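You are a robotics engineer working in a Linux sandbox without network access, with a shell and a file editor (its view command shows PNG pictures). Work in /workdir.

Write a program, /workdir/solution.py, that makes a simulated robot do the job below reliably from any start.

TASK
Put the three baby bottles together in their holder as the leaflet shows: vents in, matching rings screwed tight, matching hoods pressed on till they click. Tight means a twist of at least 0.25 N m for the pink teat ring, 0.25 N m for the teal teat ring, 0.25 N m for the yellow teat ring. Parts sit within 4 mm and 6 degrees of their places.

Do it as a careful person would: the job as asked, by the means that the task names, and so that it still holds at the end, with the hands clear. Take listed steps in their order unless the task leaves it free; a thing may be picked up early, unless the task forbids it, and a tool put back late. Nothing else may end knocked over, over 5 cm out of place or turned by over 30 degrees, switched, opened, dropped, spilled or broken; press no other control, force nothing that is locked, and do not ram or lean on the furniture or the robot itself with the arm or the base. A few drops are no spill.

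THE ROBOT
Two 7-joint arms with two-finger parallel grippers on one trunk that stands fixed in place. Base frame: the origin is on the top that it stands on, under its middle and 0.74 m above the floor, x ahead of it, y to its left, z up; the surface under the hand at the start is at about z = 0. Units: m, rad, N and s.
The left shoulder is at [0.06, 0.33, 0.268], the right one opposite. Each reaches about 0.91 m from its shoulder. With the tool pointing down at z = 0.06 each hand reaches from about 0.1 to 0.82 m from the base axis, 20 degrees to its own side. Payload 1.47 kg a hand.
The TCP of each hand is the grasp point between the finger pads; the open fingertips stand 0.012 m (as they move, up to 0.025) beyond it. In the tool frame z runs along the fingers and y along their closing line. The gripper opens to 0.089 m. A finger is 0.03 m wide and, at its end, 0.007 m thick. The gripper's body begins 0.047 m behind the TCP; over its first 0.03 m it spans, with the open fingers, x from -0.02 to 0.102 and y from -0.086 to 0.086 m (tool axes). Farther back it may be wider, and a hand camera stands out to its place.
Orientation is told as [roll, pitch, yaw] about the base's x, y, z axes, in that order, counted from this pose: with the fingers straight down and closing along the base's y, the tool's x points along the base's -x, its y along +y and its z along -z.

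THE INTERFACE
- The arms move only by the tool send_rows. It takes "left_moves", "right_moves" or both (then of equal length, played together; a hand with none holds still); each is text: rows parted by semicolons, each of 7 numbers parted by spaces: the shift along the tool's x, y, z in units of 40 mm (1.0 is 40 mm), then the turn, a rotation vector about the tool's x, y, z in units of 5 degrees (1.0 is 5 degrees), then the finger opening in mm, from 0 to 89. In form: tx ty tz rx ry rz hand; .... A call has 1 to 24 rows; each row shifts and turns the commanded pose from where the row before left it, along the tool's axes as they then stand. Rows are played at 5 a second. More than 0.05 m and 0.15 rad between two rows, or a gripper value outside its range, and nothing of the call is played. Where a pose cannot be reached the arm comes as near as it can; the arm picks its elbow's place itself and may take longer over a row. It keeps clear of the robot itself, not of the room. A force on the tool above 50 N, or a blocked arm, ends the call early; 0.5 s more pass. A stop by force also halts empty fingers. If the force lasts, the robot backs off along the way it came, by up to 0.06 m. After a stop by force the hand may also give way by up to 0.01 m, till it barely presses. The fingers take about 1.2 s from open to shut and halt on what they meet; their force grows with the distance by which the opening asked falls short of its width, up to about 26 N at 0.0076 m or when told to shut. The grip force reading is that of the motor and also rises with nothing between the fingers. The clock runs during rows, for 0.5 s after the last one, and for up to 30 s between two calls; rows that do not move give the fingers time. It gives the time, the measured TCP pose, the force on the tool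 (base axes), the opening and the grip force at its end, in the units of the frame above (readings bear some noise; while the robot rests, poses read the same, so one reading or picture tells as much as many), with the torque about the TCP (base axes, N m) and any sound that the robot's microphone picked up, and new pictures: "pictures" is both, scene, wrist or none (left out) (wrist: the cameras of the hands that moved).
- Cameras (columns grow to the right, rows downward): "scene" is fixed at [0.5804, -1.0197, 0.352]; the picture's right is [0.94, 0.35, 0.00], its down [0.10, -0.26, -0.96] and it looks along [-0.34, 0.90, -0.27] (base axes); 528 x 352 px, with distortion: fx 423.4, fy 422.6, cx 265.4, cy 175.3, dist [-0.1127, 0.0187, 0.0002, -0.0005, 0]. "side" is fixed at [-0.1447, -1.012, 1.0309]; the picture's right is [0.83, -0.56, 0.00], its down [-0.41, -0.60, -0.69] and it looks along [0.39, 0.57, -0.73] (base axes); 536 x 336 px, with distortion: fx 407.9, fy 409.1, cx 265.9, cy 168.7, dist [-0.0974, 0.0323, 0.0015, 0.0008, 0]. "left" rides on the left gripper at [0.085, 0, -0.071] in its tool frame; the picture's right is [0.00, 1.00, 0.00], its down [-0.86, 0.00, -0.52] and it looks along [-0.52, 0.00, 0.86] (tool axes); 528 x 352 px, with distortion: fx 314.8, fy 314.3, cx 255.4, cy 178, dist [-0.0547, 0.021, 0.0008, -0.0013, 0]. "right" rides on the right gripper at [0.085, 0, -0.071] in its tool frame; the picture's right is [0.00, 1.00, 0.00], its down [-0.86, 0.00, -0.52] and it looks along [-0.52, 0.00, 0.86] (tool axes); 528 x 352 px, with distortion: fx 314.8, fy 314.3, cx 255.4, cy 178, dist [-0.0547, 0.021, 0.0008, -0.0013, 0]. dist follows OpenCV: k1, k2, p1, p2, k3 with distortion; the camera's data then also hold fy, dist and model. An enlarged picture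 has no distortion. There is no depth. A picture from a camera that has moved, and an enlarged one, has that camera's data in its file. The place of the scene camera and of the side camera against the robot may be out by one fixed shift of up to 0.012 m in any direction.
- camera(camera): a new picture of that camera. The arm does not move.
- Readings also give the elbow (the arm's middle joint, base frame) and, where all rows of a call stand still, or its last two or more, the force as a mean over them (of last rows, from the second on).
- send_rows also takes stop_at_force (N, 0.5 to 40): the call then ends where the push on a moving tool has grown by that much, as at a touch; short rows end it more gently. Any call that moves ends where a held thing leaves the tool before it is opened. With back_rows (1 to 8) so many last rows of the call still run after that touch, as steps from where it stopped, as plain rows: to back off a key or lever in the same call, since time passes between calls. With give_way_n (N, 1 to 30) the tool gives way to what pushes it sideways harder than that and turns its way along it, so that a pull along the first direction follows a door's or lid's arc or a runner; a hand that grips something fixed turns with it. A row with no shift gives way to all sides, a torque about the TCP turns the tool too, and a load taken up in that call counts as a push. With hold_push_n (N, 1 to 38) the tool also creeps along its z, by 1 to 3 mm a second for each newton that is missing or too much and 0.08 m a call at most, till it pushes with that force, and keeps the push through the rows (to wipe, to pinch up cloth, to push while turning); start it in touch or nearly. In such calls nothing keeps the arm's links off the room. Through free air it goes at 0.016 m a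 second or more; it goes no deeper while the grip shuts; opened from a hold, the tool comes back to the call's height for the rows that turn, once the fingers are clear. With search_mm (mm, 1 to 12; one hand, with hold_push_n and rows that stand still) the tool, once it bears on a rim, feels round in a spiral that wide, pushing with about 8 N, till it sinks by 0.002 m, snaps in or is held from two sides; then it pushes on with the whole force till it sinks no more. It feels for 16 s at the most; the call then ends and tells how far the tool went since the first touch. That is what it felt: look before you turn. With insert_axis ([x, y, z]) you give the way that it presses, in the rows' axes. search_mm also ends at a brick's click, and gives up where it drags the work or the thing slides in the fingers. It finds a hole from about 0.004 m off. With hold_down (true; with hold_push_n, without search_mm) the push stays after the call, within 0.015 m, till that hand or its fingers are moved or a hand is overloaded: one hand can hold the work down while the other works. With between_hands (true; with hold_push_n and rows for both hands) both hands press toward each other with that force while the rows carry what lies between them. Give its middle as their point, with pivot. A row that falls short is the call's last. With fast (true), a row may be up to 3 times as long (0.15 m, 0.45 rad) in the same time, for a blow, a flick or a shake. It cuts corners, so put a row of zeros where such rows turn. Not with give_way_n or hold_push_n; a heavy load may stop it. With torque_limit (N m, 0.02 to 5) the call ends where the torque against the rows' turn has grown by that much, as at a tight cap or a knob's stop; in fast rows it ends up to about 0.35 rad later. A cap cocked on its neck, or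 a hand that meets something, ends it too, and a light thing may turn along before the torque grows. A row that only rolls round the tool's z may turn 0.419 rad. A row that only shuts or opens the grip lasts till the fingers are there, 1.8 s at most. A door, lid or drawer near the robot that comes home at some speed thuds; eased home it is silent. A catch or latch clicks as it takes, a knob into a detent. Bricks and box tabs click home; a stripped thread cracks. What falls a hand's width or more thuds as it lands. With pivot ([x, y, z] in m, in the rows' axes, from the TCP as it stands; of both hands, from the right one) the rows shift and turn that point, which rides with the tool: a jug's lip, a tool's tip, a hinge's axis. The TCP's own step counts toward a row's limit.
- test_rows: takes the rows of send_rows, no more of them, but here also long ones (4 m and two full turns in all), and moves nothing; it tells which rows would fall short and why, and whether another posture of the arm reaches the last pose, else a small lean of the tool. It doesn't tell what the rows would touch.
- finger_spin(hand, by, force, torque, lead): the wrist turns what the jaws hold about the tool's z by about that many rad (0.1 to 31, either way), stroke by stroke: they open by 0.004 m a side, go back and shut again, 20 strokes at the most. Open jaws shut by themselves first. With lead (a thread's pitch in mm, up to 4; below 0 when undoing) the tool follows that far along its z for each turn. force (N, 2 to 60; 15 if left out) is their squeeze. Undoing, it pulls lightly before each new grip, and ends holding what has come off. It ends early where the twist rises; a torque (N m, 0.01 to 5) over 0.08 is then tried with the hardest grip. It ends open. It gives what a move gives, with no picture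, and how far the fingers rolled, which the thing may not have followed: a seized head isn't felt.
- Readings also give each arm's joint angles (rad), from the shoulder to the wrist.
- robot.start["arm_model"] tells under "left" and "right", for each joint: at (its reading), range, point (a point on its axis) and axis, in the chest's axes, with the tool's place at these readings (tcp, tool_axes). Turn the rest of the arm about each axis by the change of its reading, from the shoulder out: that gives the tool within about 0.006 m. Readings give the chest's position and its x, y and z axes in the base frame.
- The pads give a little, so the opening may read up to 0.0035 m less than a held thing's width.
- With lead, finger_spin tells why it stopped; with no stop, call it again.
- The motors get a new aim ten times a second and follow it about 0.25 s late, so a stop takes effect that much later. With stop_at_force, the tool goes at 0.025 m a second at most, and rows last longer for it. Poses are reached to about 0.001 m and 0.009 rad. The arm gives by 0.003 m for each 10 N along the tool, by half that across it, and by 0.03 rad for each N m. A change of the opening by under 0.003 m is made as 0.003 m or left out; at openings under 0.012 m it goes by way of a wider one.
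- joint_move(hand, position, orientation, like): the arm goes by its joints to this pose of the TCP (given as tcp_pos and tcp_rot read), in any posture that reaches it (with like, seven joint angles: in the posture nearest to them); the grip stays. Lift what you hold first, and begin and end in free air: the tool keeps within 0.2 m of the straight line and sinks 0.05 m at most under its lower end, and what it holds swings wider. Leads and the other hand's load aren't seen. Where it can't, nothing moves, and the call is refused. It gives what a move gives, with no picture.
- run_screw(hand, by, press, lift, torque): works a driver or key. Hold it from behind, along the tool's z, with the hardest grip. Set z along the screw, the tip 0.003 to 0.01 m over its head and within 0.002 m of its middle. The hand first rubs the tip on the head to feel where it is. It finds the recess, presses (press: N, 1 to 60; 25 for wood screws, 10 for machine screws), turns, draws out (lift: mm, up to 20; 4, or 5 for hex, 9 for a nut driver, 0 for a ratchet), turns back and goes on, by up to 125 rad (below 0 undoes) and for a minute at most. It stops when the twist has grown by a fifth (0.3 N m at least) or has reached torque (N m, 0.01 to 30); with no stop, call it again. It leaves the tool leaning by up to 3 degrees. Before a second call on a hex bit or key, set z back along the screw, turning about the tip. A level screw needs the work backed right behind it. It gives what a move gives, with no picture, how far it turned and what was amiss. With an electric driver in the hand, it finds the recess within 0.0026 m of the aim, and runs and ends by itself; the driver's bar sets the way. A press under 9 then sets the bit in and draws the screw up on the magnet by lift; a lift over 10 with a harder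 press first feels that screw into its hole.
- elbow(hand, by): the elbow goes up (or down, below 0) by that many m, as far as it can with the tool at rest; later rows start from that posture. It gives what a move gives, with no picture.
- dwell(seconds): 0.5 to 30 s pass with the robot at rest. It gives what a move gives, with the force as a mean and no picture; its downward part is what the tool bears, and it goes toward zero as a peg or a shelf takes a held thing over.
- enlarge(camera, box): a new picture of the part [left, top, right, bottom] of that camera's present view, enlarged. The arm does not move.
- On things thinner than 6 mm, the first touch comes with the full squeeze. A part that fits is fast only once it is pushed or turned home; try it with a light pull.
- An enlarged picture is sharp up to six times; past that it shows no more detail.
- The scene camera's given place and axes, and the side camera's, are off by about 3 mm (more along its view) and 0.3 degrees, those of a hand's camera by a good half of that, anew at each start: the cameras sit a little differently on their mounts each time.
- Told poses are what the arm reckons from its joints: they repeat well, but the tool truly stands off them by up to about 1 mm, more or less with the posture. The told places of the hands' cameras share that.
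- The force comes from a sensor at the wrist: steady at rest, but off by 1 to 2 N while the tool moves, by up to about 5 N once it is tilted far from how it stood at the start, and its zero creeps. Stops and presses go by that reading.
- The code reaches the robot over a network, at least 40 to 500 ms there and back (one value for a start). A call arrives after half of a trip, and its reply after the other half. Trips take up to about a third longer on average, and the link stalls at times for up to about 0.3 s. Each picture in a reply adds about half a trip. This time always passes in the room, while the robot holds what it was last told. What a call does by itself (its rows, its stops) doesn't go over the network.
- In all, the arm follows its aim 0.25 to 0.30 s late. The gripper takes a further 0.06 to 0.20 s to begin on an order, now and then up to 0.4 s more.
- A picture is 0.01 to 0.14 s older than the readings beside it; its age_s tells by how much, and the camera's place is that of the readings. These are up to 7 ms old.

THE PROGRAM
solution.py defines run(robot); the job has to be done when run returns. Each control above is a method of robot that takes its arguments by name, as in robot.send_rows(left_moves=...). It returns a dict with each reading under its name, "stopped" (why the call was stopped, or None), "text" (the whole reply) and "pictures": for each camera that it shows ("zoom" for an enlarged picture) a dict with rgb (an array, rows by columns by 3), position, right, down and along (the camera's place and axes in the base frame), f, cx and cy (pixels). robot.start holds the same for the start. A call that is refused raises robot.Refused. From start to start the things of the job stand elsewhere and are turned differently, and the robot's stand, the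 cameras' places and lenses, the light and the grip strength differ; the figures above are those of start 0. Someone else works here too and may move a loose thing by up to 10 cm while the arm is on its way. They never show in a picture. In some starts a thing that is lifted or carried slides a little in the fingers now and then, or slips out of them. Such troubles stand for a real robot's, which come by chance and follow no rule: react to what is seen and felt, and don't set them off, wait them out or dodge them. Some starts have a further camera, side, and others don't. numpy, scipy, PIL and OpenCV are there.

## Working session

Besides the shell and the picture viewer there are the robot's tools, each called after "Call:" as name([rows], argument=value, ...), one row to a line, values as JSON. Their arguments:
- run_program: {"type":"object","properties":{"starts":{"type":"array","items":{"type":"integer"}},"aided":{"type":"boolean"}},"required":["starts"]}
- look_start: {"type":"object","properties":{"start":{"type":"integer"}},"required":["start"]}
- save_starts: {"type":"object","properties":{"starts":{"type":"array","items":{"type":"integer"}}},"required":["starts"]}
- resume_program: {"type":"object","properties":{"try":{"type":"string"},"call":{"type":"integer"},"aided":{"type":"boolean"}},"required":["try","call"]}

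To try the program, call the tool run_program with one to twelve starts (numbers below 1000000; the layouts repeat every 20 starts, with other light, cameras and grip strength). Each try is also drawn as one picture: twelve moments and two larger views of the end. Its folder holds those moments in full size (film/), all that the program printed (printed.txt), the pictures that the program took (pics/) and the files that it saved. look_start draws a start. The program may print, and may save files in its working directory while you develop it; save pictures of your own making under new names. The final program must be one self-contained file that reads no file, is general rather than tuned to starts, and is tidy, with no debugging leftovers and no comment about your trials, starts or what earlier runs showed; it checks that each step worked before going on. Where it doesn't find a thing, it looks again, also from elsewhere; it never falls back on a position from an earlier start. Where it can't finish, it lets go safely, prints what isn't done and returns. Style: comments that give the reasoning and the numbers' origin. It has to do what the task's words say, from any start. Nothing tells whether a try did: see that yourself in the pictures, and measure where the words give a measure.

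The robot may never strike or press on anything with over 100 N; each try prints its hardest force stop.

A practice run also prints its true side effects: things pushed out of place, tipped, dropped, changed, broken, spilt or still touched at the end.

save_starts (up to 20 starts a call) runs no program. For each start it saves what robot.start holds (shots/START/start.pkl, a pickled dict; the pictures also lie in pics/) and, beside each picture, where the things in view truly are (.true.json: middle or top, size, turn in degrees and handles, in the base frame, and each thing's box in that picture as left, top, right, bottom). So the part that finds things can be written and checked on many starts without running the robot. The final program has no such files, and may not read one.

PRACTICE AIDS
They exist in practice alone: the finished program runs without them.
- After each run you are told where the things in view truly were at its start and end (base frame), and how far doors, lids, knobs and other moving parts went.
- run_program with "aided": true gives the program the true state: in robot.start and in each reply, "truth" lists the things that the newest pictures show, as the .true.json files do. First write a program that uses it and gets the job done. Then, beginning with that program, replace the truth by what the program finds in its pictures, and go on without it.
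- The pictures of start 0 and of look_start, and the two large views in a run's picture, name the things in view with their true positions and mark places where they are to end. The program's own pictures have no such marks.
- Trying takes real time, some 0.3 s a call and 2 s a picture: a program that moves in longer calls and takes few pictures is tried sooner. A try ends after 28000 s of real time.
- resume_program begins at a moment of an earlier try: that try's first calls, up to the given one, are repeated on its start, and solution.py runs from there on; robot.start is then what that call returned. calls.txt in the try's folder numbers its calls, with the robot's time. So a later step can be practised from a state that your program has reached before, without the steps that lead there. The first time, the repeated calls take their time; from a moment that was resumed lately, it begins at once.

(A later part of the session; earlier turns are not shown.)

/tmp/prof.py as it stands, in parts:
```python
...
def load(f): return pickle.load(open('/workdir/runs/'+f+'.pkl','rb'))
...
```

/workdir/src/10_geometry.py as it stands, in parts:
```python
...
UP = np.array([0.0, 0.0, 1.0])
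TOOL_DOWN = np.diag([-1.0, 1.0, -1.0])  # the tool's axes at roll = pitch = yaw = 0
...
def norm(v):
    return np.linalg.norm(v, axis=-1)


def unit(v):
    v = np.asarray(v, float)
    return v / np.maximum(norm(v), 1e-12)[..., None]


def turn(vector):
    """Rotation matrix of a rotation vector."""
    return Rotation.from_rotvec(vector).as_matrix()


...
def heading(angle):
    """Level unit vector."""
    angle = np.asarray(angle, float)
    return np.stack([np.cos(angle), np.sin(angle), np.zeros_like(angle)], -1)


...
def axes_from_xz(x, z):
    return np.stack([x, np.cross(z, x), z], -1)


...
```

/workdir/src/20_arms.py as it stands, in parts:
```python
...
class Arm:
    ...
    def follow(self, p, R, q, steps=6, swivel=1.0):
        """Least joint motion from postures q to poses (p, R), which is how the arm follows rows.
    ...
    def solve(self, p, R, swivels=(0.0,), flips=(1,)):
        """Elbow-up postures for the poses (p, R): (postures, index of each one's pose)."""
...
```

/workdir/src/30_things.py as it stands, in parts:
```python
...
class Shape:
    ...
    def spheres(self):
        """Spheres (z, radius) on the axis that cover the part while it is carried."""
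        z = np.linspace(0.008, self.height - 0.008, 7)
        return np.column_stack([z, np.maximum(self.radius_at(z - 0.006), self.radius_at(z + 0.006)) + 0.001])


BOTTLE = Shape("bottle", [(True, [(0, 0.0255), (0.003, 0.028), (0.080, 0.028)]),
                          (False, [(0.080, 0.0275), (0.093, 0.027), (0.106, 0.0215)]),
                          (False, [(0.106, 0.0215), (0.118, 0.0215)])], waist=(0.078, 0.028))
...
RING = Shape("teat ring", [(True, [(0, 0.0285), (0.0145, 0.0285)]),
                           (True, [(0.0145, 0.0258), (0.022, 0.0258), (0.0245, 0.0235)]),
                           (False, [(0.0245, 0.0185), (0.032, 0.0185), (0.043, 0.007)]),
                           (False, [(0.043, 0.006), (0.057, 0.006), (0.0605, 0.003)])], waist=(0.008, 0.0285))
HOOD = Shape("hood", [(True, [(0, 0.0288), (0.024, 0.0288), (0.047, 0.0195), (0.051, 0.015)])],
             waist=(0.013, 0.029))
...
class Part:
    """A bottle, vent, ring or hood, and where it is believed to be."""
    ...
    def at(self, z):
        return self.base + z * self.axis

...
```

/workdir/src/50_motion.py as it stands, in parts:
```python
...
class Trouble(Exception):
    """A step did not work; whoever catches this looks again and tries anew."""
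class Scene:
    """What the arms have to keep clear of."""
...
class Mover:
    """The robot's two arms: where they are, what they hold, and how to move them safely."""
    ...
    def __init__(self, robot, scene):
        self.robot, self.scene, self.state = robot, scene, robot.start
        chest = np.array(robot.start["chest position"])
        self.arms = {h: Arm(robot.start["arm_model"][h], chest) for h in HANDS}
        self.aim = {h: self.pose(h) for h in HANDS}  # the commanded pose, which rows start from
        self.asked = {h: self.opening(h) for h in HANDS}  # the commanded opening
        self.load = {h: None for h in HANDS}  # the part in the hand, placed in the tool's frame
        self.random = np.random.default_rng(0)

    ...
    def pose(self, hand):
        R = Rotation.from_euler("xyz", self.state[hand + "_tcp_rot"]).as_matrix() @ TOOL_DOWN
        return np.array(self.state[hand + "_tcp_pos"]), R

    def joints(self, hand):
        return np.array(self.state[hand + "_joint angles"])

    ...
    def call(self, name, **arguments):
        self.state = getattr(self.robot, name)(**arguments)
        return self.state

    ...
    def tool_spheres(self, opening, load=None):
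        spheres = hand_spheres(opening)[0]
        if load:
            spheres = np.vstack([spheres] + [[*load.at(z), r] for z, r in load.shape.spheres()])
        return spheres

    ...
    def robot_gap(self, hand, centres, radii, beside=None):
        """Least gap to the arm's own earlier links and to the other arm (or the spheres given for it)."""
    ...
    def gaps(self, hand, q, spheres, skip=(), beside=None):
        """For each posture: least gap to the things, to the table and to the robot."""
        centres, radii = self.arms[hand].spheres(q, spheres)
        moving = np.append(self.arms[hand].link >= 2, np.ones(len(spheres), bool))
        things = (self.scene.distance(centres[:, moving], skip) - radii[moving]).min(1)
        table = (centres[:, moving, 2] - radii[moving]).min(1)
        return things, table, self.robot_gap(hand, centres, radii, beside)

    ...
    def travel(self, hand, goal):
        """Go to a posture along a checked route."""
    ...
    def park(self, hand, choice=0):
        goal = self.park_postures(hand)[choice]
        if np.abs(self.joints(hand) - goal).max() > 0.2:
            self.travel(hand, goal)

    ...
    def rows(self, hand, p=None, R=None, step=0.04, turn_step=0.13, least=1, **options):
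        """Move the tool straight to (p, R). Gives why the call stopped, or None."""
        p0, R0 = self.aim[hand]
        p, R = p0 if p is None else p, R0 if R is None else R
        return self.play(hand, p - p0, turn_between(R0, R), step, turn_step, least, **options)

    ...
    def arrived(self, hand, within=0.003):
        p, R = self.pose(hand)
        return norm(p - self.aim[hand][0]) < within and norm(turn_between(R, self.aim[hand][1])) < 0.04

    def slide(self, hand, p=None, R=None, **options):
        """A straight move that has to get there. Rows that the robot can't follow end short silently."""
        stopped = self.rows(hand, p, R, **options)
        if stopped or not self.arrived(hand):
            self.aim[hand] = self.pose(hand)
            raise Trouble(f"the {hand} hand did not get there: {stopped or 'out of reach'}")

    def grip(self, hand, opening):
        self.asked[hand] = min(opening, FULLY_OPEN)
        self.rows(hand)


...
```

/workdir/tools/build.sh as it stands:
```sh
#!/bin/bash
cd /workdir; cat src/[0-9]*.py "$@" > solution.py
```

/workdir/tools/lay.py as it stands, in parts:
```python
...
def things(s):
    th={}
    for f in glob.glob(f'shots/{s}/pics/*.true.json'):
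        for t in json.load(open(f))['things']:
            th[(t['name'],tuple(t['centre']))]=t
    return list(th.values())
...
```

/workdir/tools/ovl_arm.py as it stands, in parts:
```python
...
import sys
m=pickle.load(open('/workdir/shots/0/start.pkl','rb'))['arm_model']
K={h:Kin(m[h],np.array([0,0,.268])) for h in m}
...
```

View /workdir/out/surv4.png

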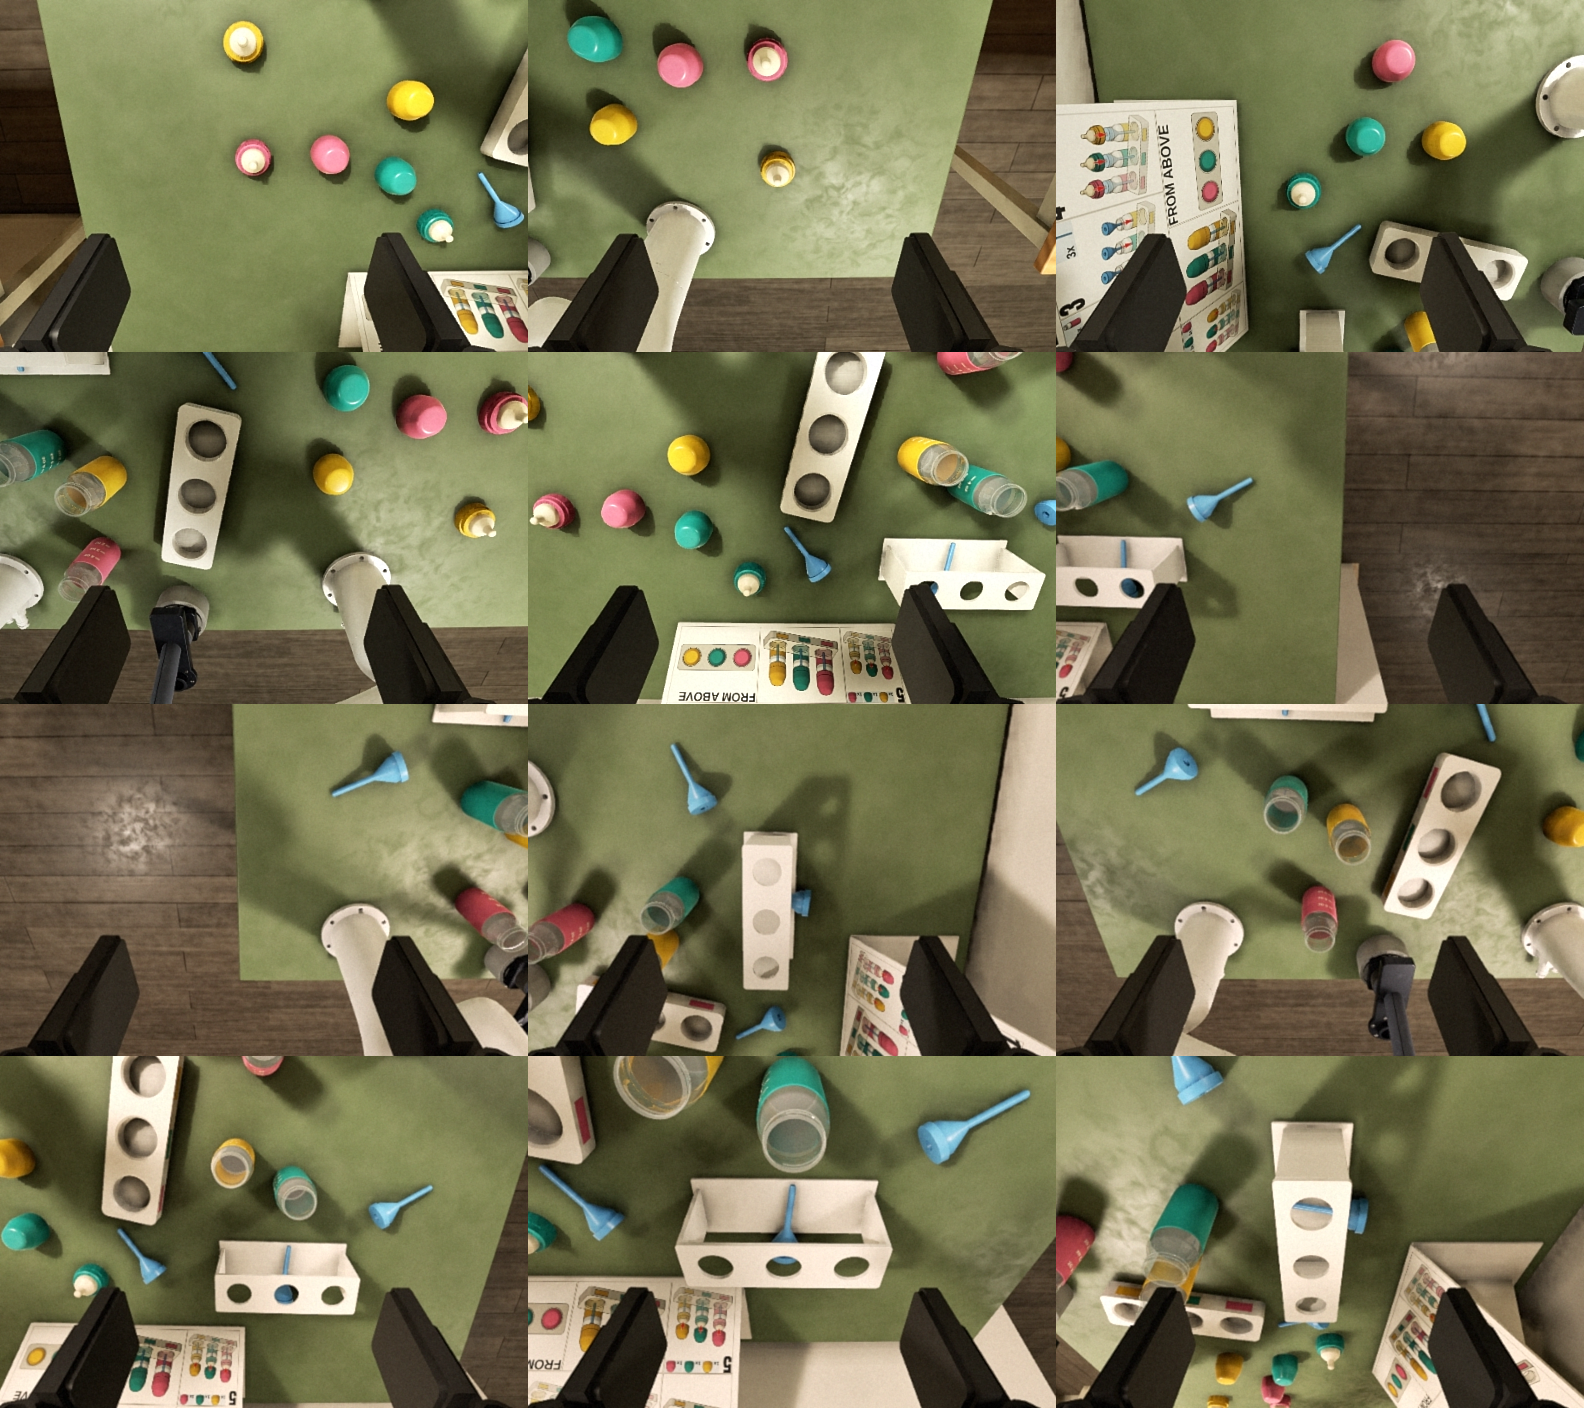

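```bash
cd /workdir && python3 - <<'E'
import pickle,numpy as np,cv2
ims=[]
for s in (9,11,12,13):
    V=pickle.load(open(f'data/v{s}.pkl','rb'))
    st=[v for v in V if v['tag']=='stand']
    L=[v for v in V if v['tag']=='survey' and v['hand']=='left']
    row=[v['pic']['rgb'] for v in st]+[L[2]['pic']['rgb'],L[0]['pic']['rgb'],L[3]['pic']['rgb']]
    ims+=row[:3]
    T={}
    for v in V:
        for t in v['truth']:
            if 'vent' in t['name']: T[str(t['centre'])]=t
    for t in T.values(): print(s,t['name'],t['centre'],t['yaw'],t['tilt'])
im=np.vstack([np.hstack(ims[i:i+3]) for i in range(0,len(ims),3)])
cv2.imwrite(f'out/hard.png',im[...,::-1])
E
```

```text
9 vent tube [0.37, 0.318, 0.013] -114.0 79
9 vent tube [0.199, -0.066, 0.013] 49.0 79
9 vent tube [0.398, 0.237, 0.015] 93.0 83
9 vent stand [0.437, 0.146, 0.052] -87.0 0
11 vent tube [0.473, 0.395, 0.013] -102.0 79
11 vent tube [0.452, 0.194, 0.015] 112.0 82
11 vent tube [0.205, 0.267, 0.013] -29.0 79
11 vent stand [0.415, 0.25, 0.052] -90.0 0
12 vent tube [0.297, 0.363, 0.057] -122.0 10
12 vent tube [0.274, 0.3, 0.015] -82.0 82
12 vent tube [0.449, 0.296, 0.013] 20.0 79
12 vent stand [0.314, 0.243, 0.052] -95.0 0
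13 vent tube [0.306, 0.086, 0.016] 96.0 76
13 vent tube [0.497, -0.029, 0.013] 15.0 79
13 vent tube [0.413, -0.069, 0.013] 139.0 79
13 vent stand [0.379, 0.149, 0.052] -90.0 0
```

View /workdir/out/hard.png

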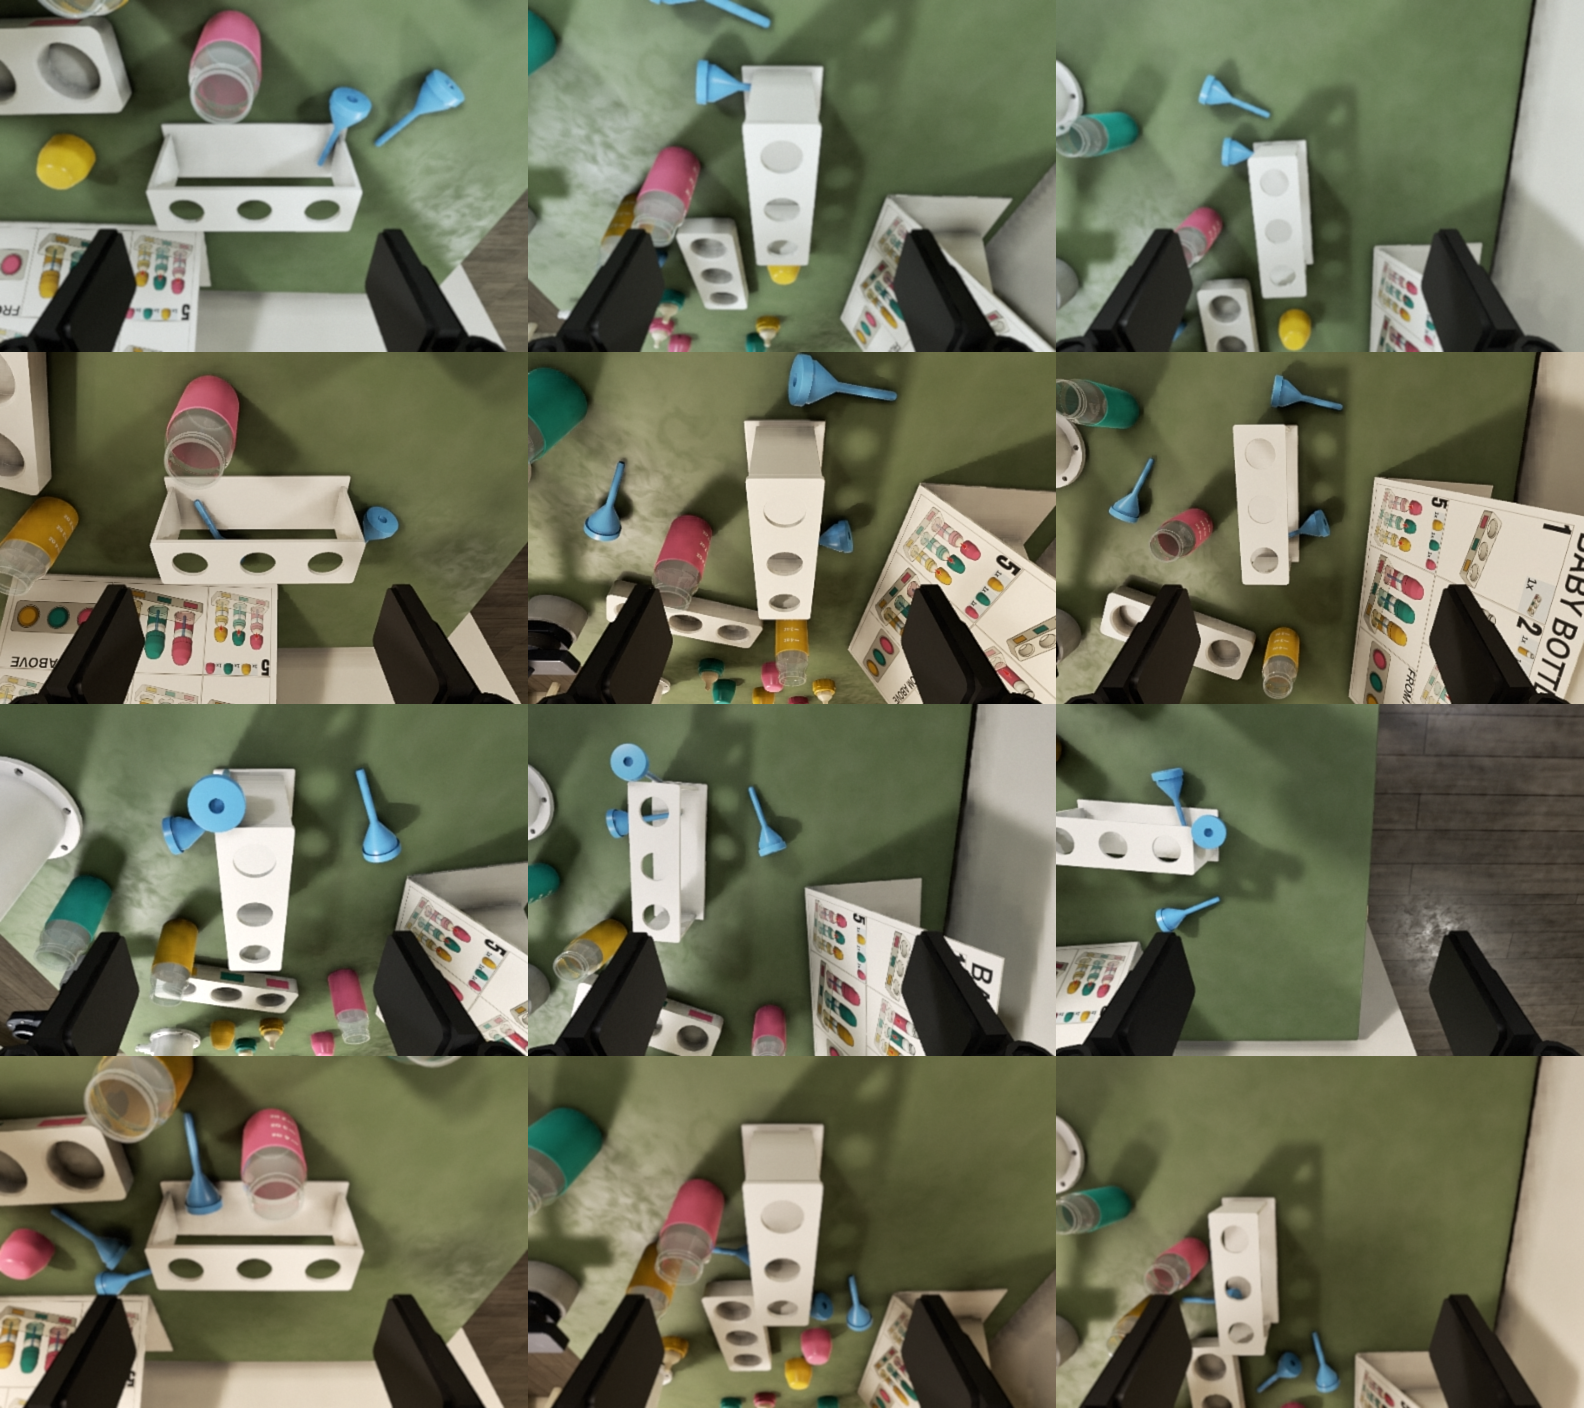

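```bash
cd /workdir
cat tools/exp.sh; cut -c1-220 tools/base0.py | head -70; tail -5 runs/009_start0/calls.txt | cut -c1-250; tail -5 runs/009_start0/printed.txt | cut -c1-300
```

```text
#!/bin/bash
cat tools/base0.py tools/kin0.py - > solution.py
import numpy as np, cv2, pickle
from scipy.spatial.transform import Rotation as Rot
R0=np.diag([-1.,1,-1])
def rpy2R(r): return Rot.from_euler('xyz',r).as_matrix()@R0
def R2rpy(R): return Rot.from_matrix(R@R0.T).as_euler('xyz')
def Rz(a): return Rot.from_euler('z',a).as_matrix()
def Ry(a): return Rot.from_euler('y',a).as_matrix()
def Rx(a): return Rot.from_euler('x',a).as_matrix()
class B:
    def __init__(s,robot):
        s.r=robot; s.s=robot.start; s.op={h:s.s[h+'_opening']*1000 for h in('left','right')}; s.n=0; s.v=0
    def pose(s,h): return np.array(s.s[h+'_tcp_pos']),rpy2R(s.s[h+'_tcp_rot'])
    def show(s,h,tag=''):
        d=s.s
        if s.v or d['stopped']: print(tag,d['t'],h[0],d[h+'_tcp_pos'],d[h+'_tcp_rot'],'F',d[h+'_wrist_force'],'Tz',d[h+'_torque'][2],'op',d[h+'_opening'],(d['stopped'] or '')[:90])
    def move(s,h,p,R=None,op=None,step=.04,rstep=.14,**kw):
        p0,Ra=s.pose(h)
        if R is None: R=Ra
        if op is not None: s.op[h]=op
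        p=np.array(p,float); rv=Rot.from_matrix(Ra.T@R).as_rotvec()
        n=max(1,int(np.ceil(max(np.linalg.norm(p-p0)/step,np.linalg.norm(rv)/rstep))))
        rows=[];Rc=Ra
        for i in range(n):
            d=Rc.T@(p-p0)/n
            rows.append(' '.join('%.5f'%v for v in [*(d/.04),*(np.degrees(rv/n)/5),s.op[h]]))
            Rc=Rc@Rot.from_rotvec(rv/n).as_matrix()
        for i in range(0,n,24):
            s.s=s.r.send_rows(**{h+'_moves':';'.join(rows[i:i+24])},**kw)
            if s.s['stopped']: break
        s.show(h,'move')
        return s.s
    def look(s,h,target,dist,az,el):
        "camera at dist from target, seen from azimuth az, elevation el"
        a=-np.array([np.cos(el)*np.cos(az),np.cos(el)*np.sin(az),np.sin(el)])
        r=np.array([-np.sin(az+np.pi),np.cos(az+np.pi),0]); d=np.cross(r,a)*-1
        d=np.cross(a,r)
        Ct=np.array([[0,1,0],[-.856,0,-.517],[-.517,0,.856]]).T
        R=np.array([r,d,a]).T@Ct.T
        R=Rot.from_matrix(R).as_matrix()
        p=np.array(target)-a*dist-R@np.array([.085,0,-.071])
        return s.move(h,p,R)
    def save(s,d,name,cam):
        p=d['pictures'][cam]; cv2.imwrite(name+'.png',p['rgb'][:,:,::-1]); pickle.dump(p,open(name+'.pkl','wb'))
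52 77.2 s send_rows
53 77.3 s camera
54 78.9 s send_rows
55 79.0 s camera
56 79.0 s enlarge
   T teal bottle [0.314, -0.166, 0.067] 38.0 1 
   T teal teat ring [0.315, -0.166, 0.146] -132.0 1 
[-0.396 -0.771  0.956  2.705  0.709  1.065  2.747]
   T teal bottle [0.314, -0.166, 0.067] 38.0 1 
   T teal teat ring [0.315, -0.166, 0.146] -132.0 1 
```

```bash
cd /workdir && cat > tools/ds.py <<'E'
import pickle,numpy as np,cv2,sys
sys.path.insert(0,'/workdir/tools')
def views(s): return pickle.load(open(f'/workdir/data/v{s}.pkl','rb'))
def truth(s):
    T={}
    for v in views(s):
        for t in v['truth']: T[t['name']+str(t['centre'])]=t
    from lay import things
    for t in things(s):
        if not any(u['name']==t['name'] and np.linalg.norm(np.array(u['centre'])-t['centre'])<.01 for u in T.values()): T[t['name']+str(t['centre'])]=t
    return list(T.values())
def und(p):
    K=np.array([[p['f'],0,p['cx']],[0,p.get('fy',p['f']),p['cy']],[0,0,1]])
    return cv2.undistort(p['rgb'],K,np.array(p.get('dist',[0]*5),float)),K,np.array([p['right'],p['down'],p['along']]),np.array(p['position'])
def proj(P,K,R,c):
    u=(np.asarray(P)-c)@R.T@K.T; return u[...,:2]/u[...,2:]
E
head -20 tools/lay.py
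python3 - <<'E'
import sys; sys.path.insert(0,'/workdir/tools')
from ds import *
import itertools
def box(mid,half,lean=0):
    c,s=np.cos(lean),np.sin(lean); Rl=np.array([[1,0,0],[0,c,-s],[0,s,c]])
    P=np.array(list(itertools.product((-1,1),repeat=3)))*half@Rl.T+mid
    return [(P[i],P[j]) for i in range(8) for j in range(i) if bin(i^j).count('1')==1]
ST=[((0,0,.002),(.11,.042,.002)),((0,0,.101),(.106,.029,.002)),((.104,0,.052),(.002,.029,.05)),((-.104,0,.052),(.002,.029,.05))]
LF=[((0,0,.1325),(.21,.0965,.1325))]
out=[]
for s,idx in ((9,(-2,-1)),(11,(-1,7)),(12,(7,2))):
    V=views(s);T=truth(s)
    for i in idx:
        im,K,R,c=und(V[i]['pic']); im=cv2.resize(im,None,fx=1.5,fy=1.5,interpolation=cv2.INTER_CUBIC)
        for t in T:
            B={'vent stand':ST,'leaflet':LF}.get(t['name'])
            if not B: continue
            a=np.radians(t['yaw']);Rz=np.array([[np.cos(a),-np.sin(a),0],[np.sin(a),np.cos(a),0],[0,0,1]])
            for b in B:
                for e in box(*b):
                    P=np.array(e)@Rz.T+np.array(t['centre'])*[1,1,0]
                    if ((P-c)@R[2]).min()<.02: continue
                    u=(proj(P,K,R,c)+.5)*1.5-.5
                    cv2.line(im,tuple((u[0]*16).astype(int)),tuple((u[1]*16).astype(int)),(255,0,0),1,cv2.LINE_AA,4)
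        out.append(im)
cv2.imwrite('out/o.png',np.vstack([np.hstack(out[i:i+2]) for i in (0,2,4)])[...,::-1])
print([t for t in truth(9) if t['name'] in('leaflet','vent stand')])
E
```

```text
import json,glob,pickle,sys,cv2
import numpy as np
def things(s):
    th={}
    for f in glob.glob(f'shots/{s}/pics/*.true.json'):
        for t in json.load(open(f))['things']:
            th[(t['name'],tuple(t['centre']))]=t
    return list(th.values())
COL={'pink':(180,105,255),'teal':(160,160,0),'yellow':(0,200,230)}
def draw(s,S=330):
    W,H=int(1.4*S),int(0.9*S)
    im=np.full((H,W,3),255,np.uint8)
    P=lambda x,y:(int((0.7-y)*S),int((0.8-x)*S))
    for y in(.33,-.33): cv2.circle(im,P(.06,y),int(.063*S),(0,0,0),1)
    cv2.circle(im,P(0,0),3,(0,0,0),-1)
    th=things(s)
    for t in th:
        x,y,z=t['centre'];n=t['name'];a=np.radians(t['yaw'])
        if n in('bottle holder','vent stand','leaflet'):
            u=np.array([np.cos(a),np.sin(a)]);v=np.array([-u[1],u[0]])
[{'name': 'leaflet', 'centre': [0.692, -0.137, 0.133], 'size': [0.42, 0.193, 0.265], 'yaw': -89.0, 'tilt': 0, 'foot_top_z': [0.0, 0.265]}, {'name': 'vent stand', 'centre': [0.437, 0.146, 0.052], 'size': [0.22, 0.084, 0.103], 'yaw': -87.0, 'tilt': 0, 'foot_top_z': [0.0, 0.103]}]
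```

View /workdir/out/o.png

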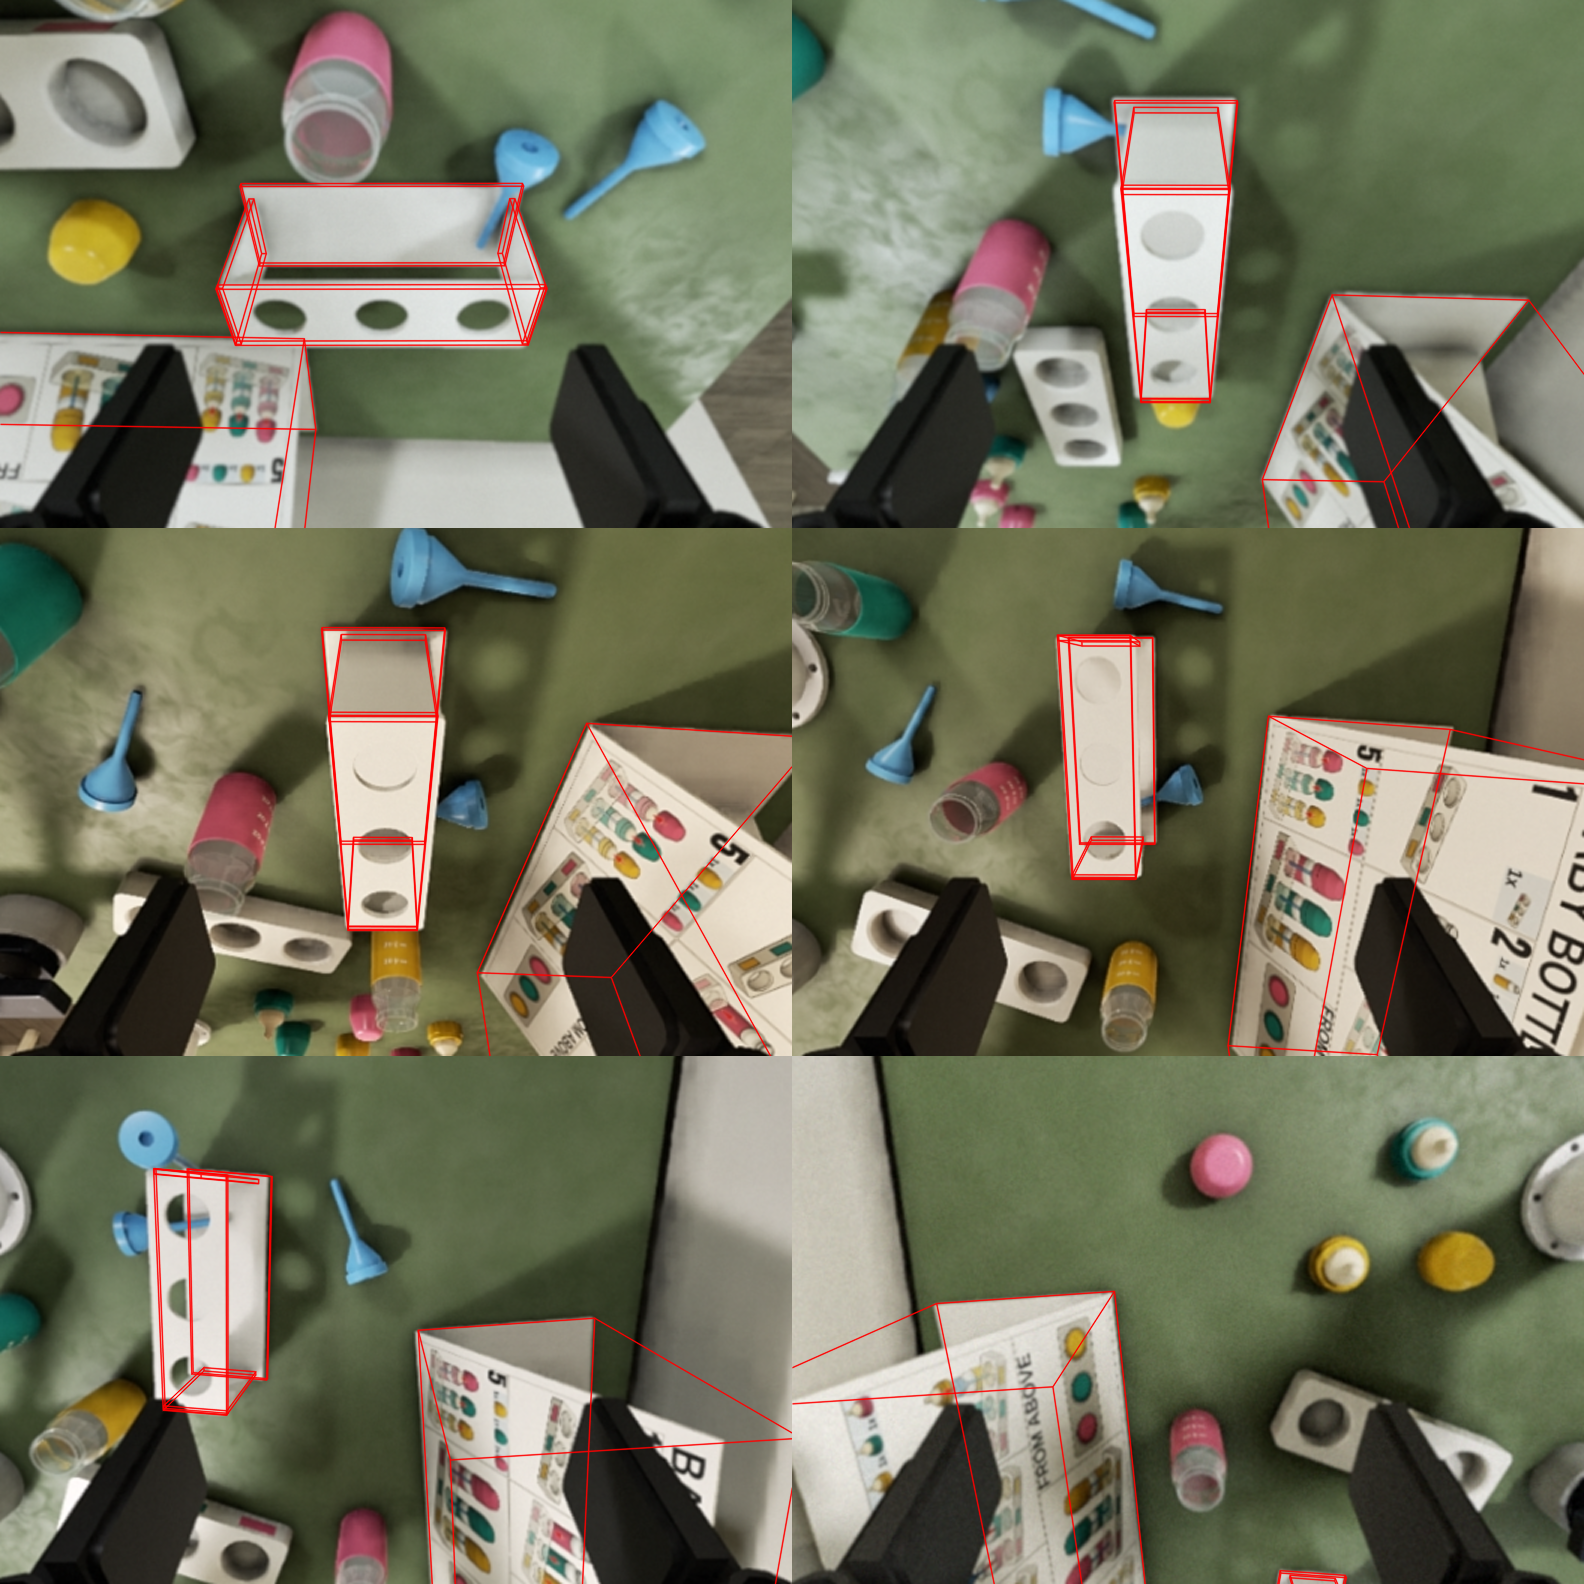

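```bash
cd /workdir && cat >> src/30_things.py <<'E'
class Holder(Fixture):
    BOXES = [((0, 0, 0.016), (0.128, 0.042, 0.016), 0)]
    WELLS, FLOOR = (-0.086, 0.0, 0.086), 0.008


class Stand(Fixture):
    BOXES = [((0, 0, 0.002), (0.11, 0.042, 0.002), 0), ((0, 0, 0.101), (0.107, 0.032, 0.002), 0),
             ((-0.105, 0, 0.052), (0.002, 0.032, 0.05), 0), ((0.105, 0, 0.052), (0.002, 0.032, 0.05), 0)]


class Leaflet(Fixture):
    BOXES = [((0, 0, 0.002), (0.21, 0.0965, 0.002), 0), ((0, -0.003, 0.1325), (0.21, 0.002, 0.161), -0.61)]

    def wall_distance(self, points):
        """The leaflet stands with its back to a wall."""
        return self.base[0] + 0.08 - points[..., 0]


E
python3 - <<'E'
import pickle,pprint
s=pickle.load(open('/workdir/shots/0/start.pkl','rb'))
open('/workdir/tools/x_model0.py','w').write('MODEL0='+repr(s['arm_model'])+'\n')
E
cat > tools/x_hold.py <<'E'
def run(robot):
    robot.start['arm_model']=MODEL0
    sc=Scene(); sc.holder=Holder((.313,-.167),np.radians(-88)); sc.stand=Stand((.457,.115),np.radians(-88)); sc.leaflet=Leaflet((.666,-.167),np.radians(-90))
    b=Part(BOTTLE,'teal',(.314,-.166,.008)); r=Part(RING,'teal',(.315,-.166,.1155))
    sc.parts=[b,r,Part(BOTTLE,'pink',(.358,.124,0)),Part(BOTTLE,'yellow',(.165,-.072,0))]
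    m=Mover(robot,sc)
    def sh(h,tag=''):
        d=m.state; print(tag,d['t'],h[0],d[h+'_tcp_pos'],d[h+'_tcp_rot'],'F',d[h+'_wrist_force'],'T',d[h+'_torque'],'op',d[h+'_opening'],(d['stopped'] or '')[:120])
    sh('right');sh('left'); print(m.joints('right'),m.joints('left'))
    zr=m.pose('right')[0][2]
    m.grip('right',.075); m.slide('right',m.pose('right')[0]+UP*.12)
    m.park('right')
    # left hold candidates
    C=[(az,pt) for az in np.radians(np.arange(0,360,10)) for pt in np.radians([30,35,40])]
    z=np.array([heading(a)*np.cos(p)-UP*np.sin(p) for a,p in C]); x=unit(-UP-z*(z@-UP)[:,None]); R=axes_from_xz(x,z)
    P=b.at(.058)-z*.004
    Q,i=m.arms['left'].solve(P,R,swivels=(0,.6,-.6,1.1,-1.1),flips=(1,-1))
    th,tb,rb=m.gaps('left',Q,m.tool_spheres(.066),skip=[b,r])
    best=[]
    for k in np.where((th>.001)&(tb>.004)&(rb>.02))[0]:
        if abs(np.sin(C[i[k]][0]-np.radians(2)))>.3: continue
        body=m.arms['left'].spheres(Q[k],m.tool_spheres(.056)); body=(body[0][0],body[1])
        ys=np.radians(np.arange(0,360,10)); Rr=np.array([turn(UP*y)@TOOL_DOWN for y in ys])
        Qr,j=m.arms['right'].solve(np.tile([.315,-.166,zr],(len(ys),1)),Rr,swivels=(0,))
        g=m.gaps('right',Qr,m.tool_spheres(.068),skip=[b,r],beside=body)[2]
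        o=np.argmax(g); best.append((g[o],k,Qr[o],ys[j[o]],[int(np.degrees(y)) for y in ys[j[g>.008]]]))
    best.sort(key=lambda t:-t[0])
    for g,k,qr,y,ok in best[:8]: print(round(g,4),np.degrees(C[i[k]]).round(),Q[k].round(2),th[k].round(3),tb[k].round(3),np.degrees(y).round(),ok)
    g,k,qr,y,ok=best[0]
    p,Rl=P[i[k]],R[i[k]]
    pre=p-Rl[:,2]*.07+UP*.10
    m.grip('left',.07)
    qpre=m.arms['left'].follow(pre[None],Rl[None],Q[k][None],steps=20)[0][0]
    m.travel('left',qpre); m.slide('left',p-Rl[:,2]*.07,Rl); m.slide('left',p,stop_at_force=6); sh('left','at'); m.grip('left',0); sh('left','shut')
    Rr=turn(UP*y)@TOOL_DOWN; pr=np.array([.315,-.166,zr])
    qpre=m.arms['right'].follow((pr+UP*.12)[None],Rr[None],qr[None],steps=20)[0][0]
    m.travel('right',qpre); sh('right','pre')
    m.rows('right',pr,Rr,stop_at_force=6); sh('right','down'); print(m.state['text'][:300])
    m.grip('right',.068)
    for sgn in (1,-1):
        for n in range(1,10):
            m.rows('right',pr,Rr@turn(UP*sgn*n*.15))
            gap=m.robot_gap('right',m.body('right')[0][None],m.body('right')[1])[0]
            print(sgn*n,m.arrived('right'),round(float(gap),4),m.state['right_tcp_rot'],m.state['right_wrist_force'],m.state['stopped'])
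            if not m.arrived('right') or m.state['stopped']: m.aim['right']=m.pose('right'); break
        m.rows('right',pr,Rr)
    m.call('camera',camera='scene')
E
cat tools/x_model0.py tools/x_hold.py > /tmp/x.py; tools/build.sh /tmp/x.py; python3 -c "import solution"
```

```text
(no output)
```

Call:
resume_program(try="009_start0", call=56, aided=true)

```text
start 0: the program crashed; ended at 82 s after 2 calls; force stops 0; side effects: none; picture: runs/012_start0/film.png
truly, at the start (base frame, m): bottle holder middle [0.313, -0.167, 0.016], turned -88.0 degrees; pink bottle middle [0.358, 0.124, 0.059], turned 72.0 degrees; vent tube middle [0.555, 0.246, 0.013], turned -32.0 degrees; teal bottle middle [0.243, 0.066, 0.059], turned 41.0 degrees; vent tube middle [0.43, -0.093, 0.013], turned 143.0 degrees; yellow bottle middle [0.165, -0.072, 0.059], turned 65.0 degrees; vent tube middle [0.517, -0.163, 0.013], turned -169.0 degrees; pink teat ring middle [0.076, -0.432, 0.031], turned -81.0 degrees; pink bottle hood middle [0.411, -0.531, 0.026], turned 150.0 degrees; teal teat ring middle [0.446, -0.421, 0.031], turned 90.0 degrees; teal bottle hood middle [0.169, -0.407, 0.026], turned -88.0 degrees; yellow teat ring middle [0.133, -0.169, 0.031], turned -109.0 degrees; yellow bottle hood middle [0.25, -0.503, 0.026], turned 56.0 degrees; vent stand middle [0.457, 0.115, 0.052], turned -88.0 degrees; leaflet middle [0.666, -0.167, 0.133], turned -90.0 degrees
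truly, at the end (base frame, m): bottle holder middle [0.313, -0.167, 0.016], turned -88.0 degrees; pink bottle middle [0.358, 0.124, 0.059], turned 72.0 degrees; vent tube middle [0.555, 0.246, 0.013], turned -32.0 degrees; teal bottle middle [0.313, -0.166, 0.067], turned 38.0 degrees; vent tube middle [0.43, -0.093, 0.013], turned 143.0 degrees; yellow bottle middle [0.316, -0.253, 0.067], turned 65.0 degrees; vent tube middle [0.315, -0.253, 0.084], turned -5.0 degrees; pink teat ring middle [0.076, -0.432, 0.031], turned -81.0 degrees; pink bottle hood middle [0.411, -0.531, 0.026], turned 150.0 degrees; teal teat ring middle [0.313, -0.166, 0.146], turned -132.0 degrees; teal bottle hood middle [0.169, -0.407, 0.026], turned -88.0 degrees; yellow teat ring middle [0.133, -0.169, 0.031], turned -109.0 degrees; yellow bottle hood middle [0.25, -0.503, 0.026], turned 56.0 degrees; vent stand middle [0.457, 0.115, 0.052], turned -88.0 degrees; leaflet middle [0.666, -0.167, 0.133], turned -90.0 degrees
 79.0 r [0.314, -0.1659, 0.1402] [-0.001, -0.007, 0.403] F [-3.5, -2.0, 12.0] T [-0.01, 0.1, 0.04] op 0.057 
 79.0 l [0.3502, 0.3, 0.3001] [0.004, 0.0, -0.499] F [-0.1, -0.1, -0.2] T [0.02, -0.02, 0.0] op 0.089 
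[-0.396 -0.771  0.956  2.705  0.709  1.065  2.747] [ 0.051 -0.649  0.04   2.403  0.021  1.386  2.721]
Traceback (most recent call last):
  File "solution.py", line 624, in run
    m.grip('right',.075); m.slide('right',m.pose('right')[0]+UP*.12)
                          ~~~~~~~^^^^^^^^^^^^^^^^^^^^^^^^^^^^^^^^^^^
  File "solution.py", line 593, in slide
    raise Trouble(f"the {hand} hand did not get there: {stopped or 'out of reach'}")
<run_path>.Trouble: the right hand did not get there: out of reach
```

```bash
cd /workdir && python3 - <<'E'
import re
s=open('src/50_motion.py').read()
old=s[s.index('    def slide(self'):s.index('    def grip(self')]
new='''    def slide(self, hand, p=None, R=None, within=0.003, **options):
        """A straight move that has to get there. Rows that the robot can't follow end short silently."""
        p, R = self.aim[hand][0] if p is None else p, self.aim[hand][1] if R is None else R
        for _ in range(3):  # after a push the aim is known only to a few mm, which a second go makes up
            stopped = self.rows(hand, p, R, **options)
            if not stopped and self.arrived(hand, within):
                return
            self.aim[hand] = self.pose(hand)
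            if stopped or norm(self.pose(hand)[0] - p) > 0.02:
                break
        raise Trouble(f"the {hand} hand did not get there: {stopped or 'out of reach'}")

'''
open('src/50_motion.py','w').write(s.replace(old,new))
s=open('tools/x_hold.py').read()
s=s.replace("Part(BOTTLE,'yellow',(.165,-.072,0))","Part(BOTTLE,'yellow',(.316,-.253,.008))").replace("        m.rows('right',pr,Rr)\n","        m.rows('right',pr,Rr); sh('right','back')\n")
open('tools/x_hold.py','w').write(s)
E
cat tools/x_model0.py tools/x_hold.py > /tmp/x.py; tools/build.sh /tmp/x.py; python3 -c "import solution"
```

```text
(no output)
```

Call:
resume_program(try="009_start0", call=56)

```text
start 0: the program crashed; ended at 95 s after 9 calls; force stops 0; side effects: colic yellow ring is still touched; picture: runs/013_start0/film.png
truly, at the start (base frame, m): bottle holder middle [0.313, -0.167, 0.016], turned -88.0 degrees; pink bottle middle [0.358, 0.124, 0.059], turned 72.0 degrees; vent tube middle [0.555, 0.246, 0.013], turned -32.0 degrees; teal bottle middle [0.243, 0.066, 0.059], turned 41.0 degrees; vent tube middle [0.43, -0.093, 0.013], turned 143.0 degrees; yellow bottle middle [0.165, -0.072, 0.059], turned 65.0 degrees; vent tube middle [0.517, -0.163, 0.013], turned -169.0 degrees; pink teat ring middle [0.076, -0.432, 0.031], turned -81.0 degrees; pink bottle hood middle [0.411, -0.531, 0.026], turned 150.0 degrees; teal teat ring middle [0.446, -0.421, 0.031], turned 90.0 degrees; teal bottle hood middle [0.169, -0.407, 0.026], turned -88.0 degrees; yellow teat ring middle [0.133, -0.169, 0.031], turned -109.0 degrees; yellow bottle hood middle [0.25, -0.503, 0.026], turned 56.0 degrees; vent stand middle [0.457, 0.115, 0.052], turned -88.0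 degrees; leaflet middle [0.666, -0.167, 0.133], turned -90.0 degrees
truly, at the end (base frame, m): bottle holder middle [0.313, -0.167, 0.016], turned -88.0 degrees; pink bottle middle [0.358, 0.124, 0.059], turned 72.0 degrees; vent tube middle [0.555, 0.246, 0.013], turned -32.0 degrees; teal bottle middle [0.313, -0.166, 0.067], turned 38.0 degrees; vent tube middle [0.43, -0.093, 0.013], turned 143.0 degrees; yellow bottle middle [0.316, -0.253, 0.067], turned 65.0 degrees; vent tube middle [0.315, -0.253, 0.084], turned -5.0 degrees; pink teat ring middle [0.076, -0.432, 0.031], turned -81.0 degrees; pink bottle hood middle [0.411, -0.531, 0.026], turned 150.0 degrees; teal teat ring middle [0.313, -0.166, 0.146], turned -132.0 degrees; teal bottle hood middle [0.169, -0.407, 0.026], turned -88.0 degrees; yellow teat ring middle [0.132, -0.17, 0.03], turned -110.0 degrees; yellow bottle hood middle [0.25, -0.503, 0.026], turned 56.0 degrees; vent stand middle [0.457, 0.115, 0.052], turned -88.0 degrees; leaflet middle [0.666, -0.167, 0.133], turned -90.0 degrees
 79.0 r [0.314, -0.1659, 0.1402] [-0.001, -0.007, 0.403] F [-3.5, -2.0, 12.0] T [-0.01, 0.1, 0.04] op 0.057 
 79.0 l [0.3502, 0.3, 0.3001] [0.004, 0.0, -0.499] F [-0.1, -0.1, -0.2] T [0.02, -0.02, 0.0] op 0.089 
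[-0.396 -0.771  0.956  2.705  0.709  1.065  2.747] [ 0.051 -0.649  0.04   2.403  0.021  1.386  2.721]
0.0226 [ 0. 30.] [ 1.42  0.57  0.    2.   -1.38  1.06 -0.67] 0.011 0.009 180.0 [0, 10, 150, 160, 170, 180, 190, 200, 210, 330, 340, 350]
0.0226 [ 0. 30.] [ 0.91  0.66  0.6   1.99 -1.6   1.34 -0.65] 0.011 0.009 180.0 [0, 10, 150, 160, 170, 180, 190, 200, 210, 330, 340, 350]
0.0226 [ 0. 30.] [ 1.95  0.66 -0.6   2.02 -1.11  0.79 -0.76] 0.011 0.009 180.0 [0, 10, 150, 160, 170, 180, 190, 200, 210, 330, 340, 350]
0.0226 [ 0. 30.] [ 0.54  0.96  1.08  2.   -1.87  1.7  -0.7 ] 0.011 0.009 180.0 [0, 10, 150, 160, 170, 180, 190, 200, 210, 330, 340, 350]
0.0226 [350.  30.] [ 1.39  0.5   0.    2.11 -1.58  0.95 -0.63] 0.013 0.009 170.0 [0, 10, 140, 150, 160, 170, 180, 190, 200, 320, 330, 340, 350]
0.0226 [350.  30.] [ 1.57  0.92 -0.    1.74  1.68 -1.03  2.58] 0.013 0.009 170.0 [0, 10, 140, 150, 160, 170, 180, 190, 200, 320, 330, 340, 350]
0.0226 [350.  30.] [ 0.85  0.58  0.6   2.12 -1.75  1.21 -0.65] 0.013 0.009 170.0 [0, 10, 140, 150, 160, 170, 180, 190, 200, 320, 330, 340, 350]
0.0226 [350.  30.] [ 1.09  1.05  0.6   1.73  1.33 -1.41  2.55] 0.013 0.009 170.0 [0, 10, 140, 150, 160, 170, 180, 190, 200, 320, 330, 340, 350]
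Traceback (most recent call last):
  File "solution.py", line 652, in run
    m.travel('left',qpre); m.slide('left',p-Rl[:,2]*.07,Rl); m.slide('left',p,stop_at_force=6); sh('left','at'); m.grip('left',0); sh('left','shut')
                           ~~~~~~~^^^^^^^^^^^^^^^^^^^^^^^^^
  File "solution.py", line 598, in slide
    raise Trouble(f"the {hand} hand did not get there: {stopped or 'out of reach'}")
<run_path>.Trouble: the left hand did not get there: out of reach
```

```bash
cd /workdir && python3 - <<'E'
s=open('tools/x_hold.py').read()
s=s.replace("    m=Mover(robot,sc)\n","    sc.parts+=[Part(RING,'yellow',(.133,-.169,0)),Part(HOOD,'teal',(.169,-.407,0)),Part(HOOD,'x',(.43,-.093,-.008)),Part(HOOD,'x',(.40,-.093,-.008)),Part(HOOD,'x',(.46,-.093,-.008)),Part(HOOD,'x',(.517,-.163,-.008))]\n    m=Mover(robot,sc)\n")
s=s.replace("[30,35,40]","[30,35,40,45]").replace("best[:8]","best[:12:2]").replace(">.3: continue",">.45: continue").replace("(th>.001)","(th>.005)")
open('tools/x_hold.py','w').write(s)
E
cat tools/x_model0.py tools/x_hold.py > /tmp/x.py; tools/build.sh /tmp/x.py; python3 -c "import solution"
```

```text
(no output)
```

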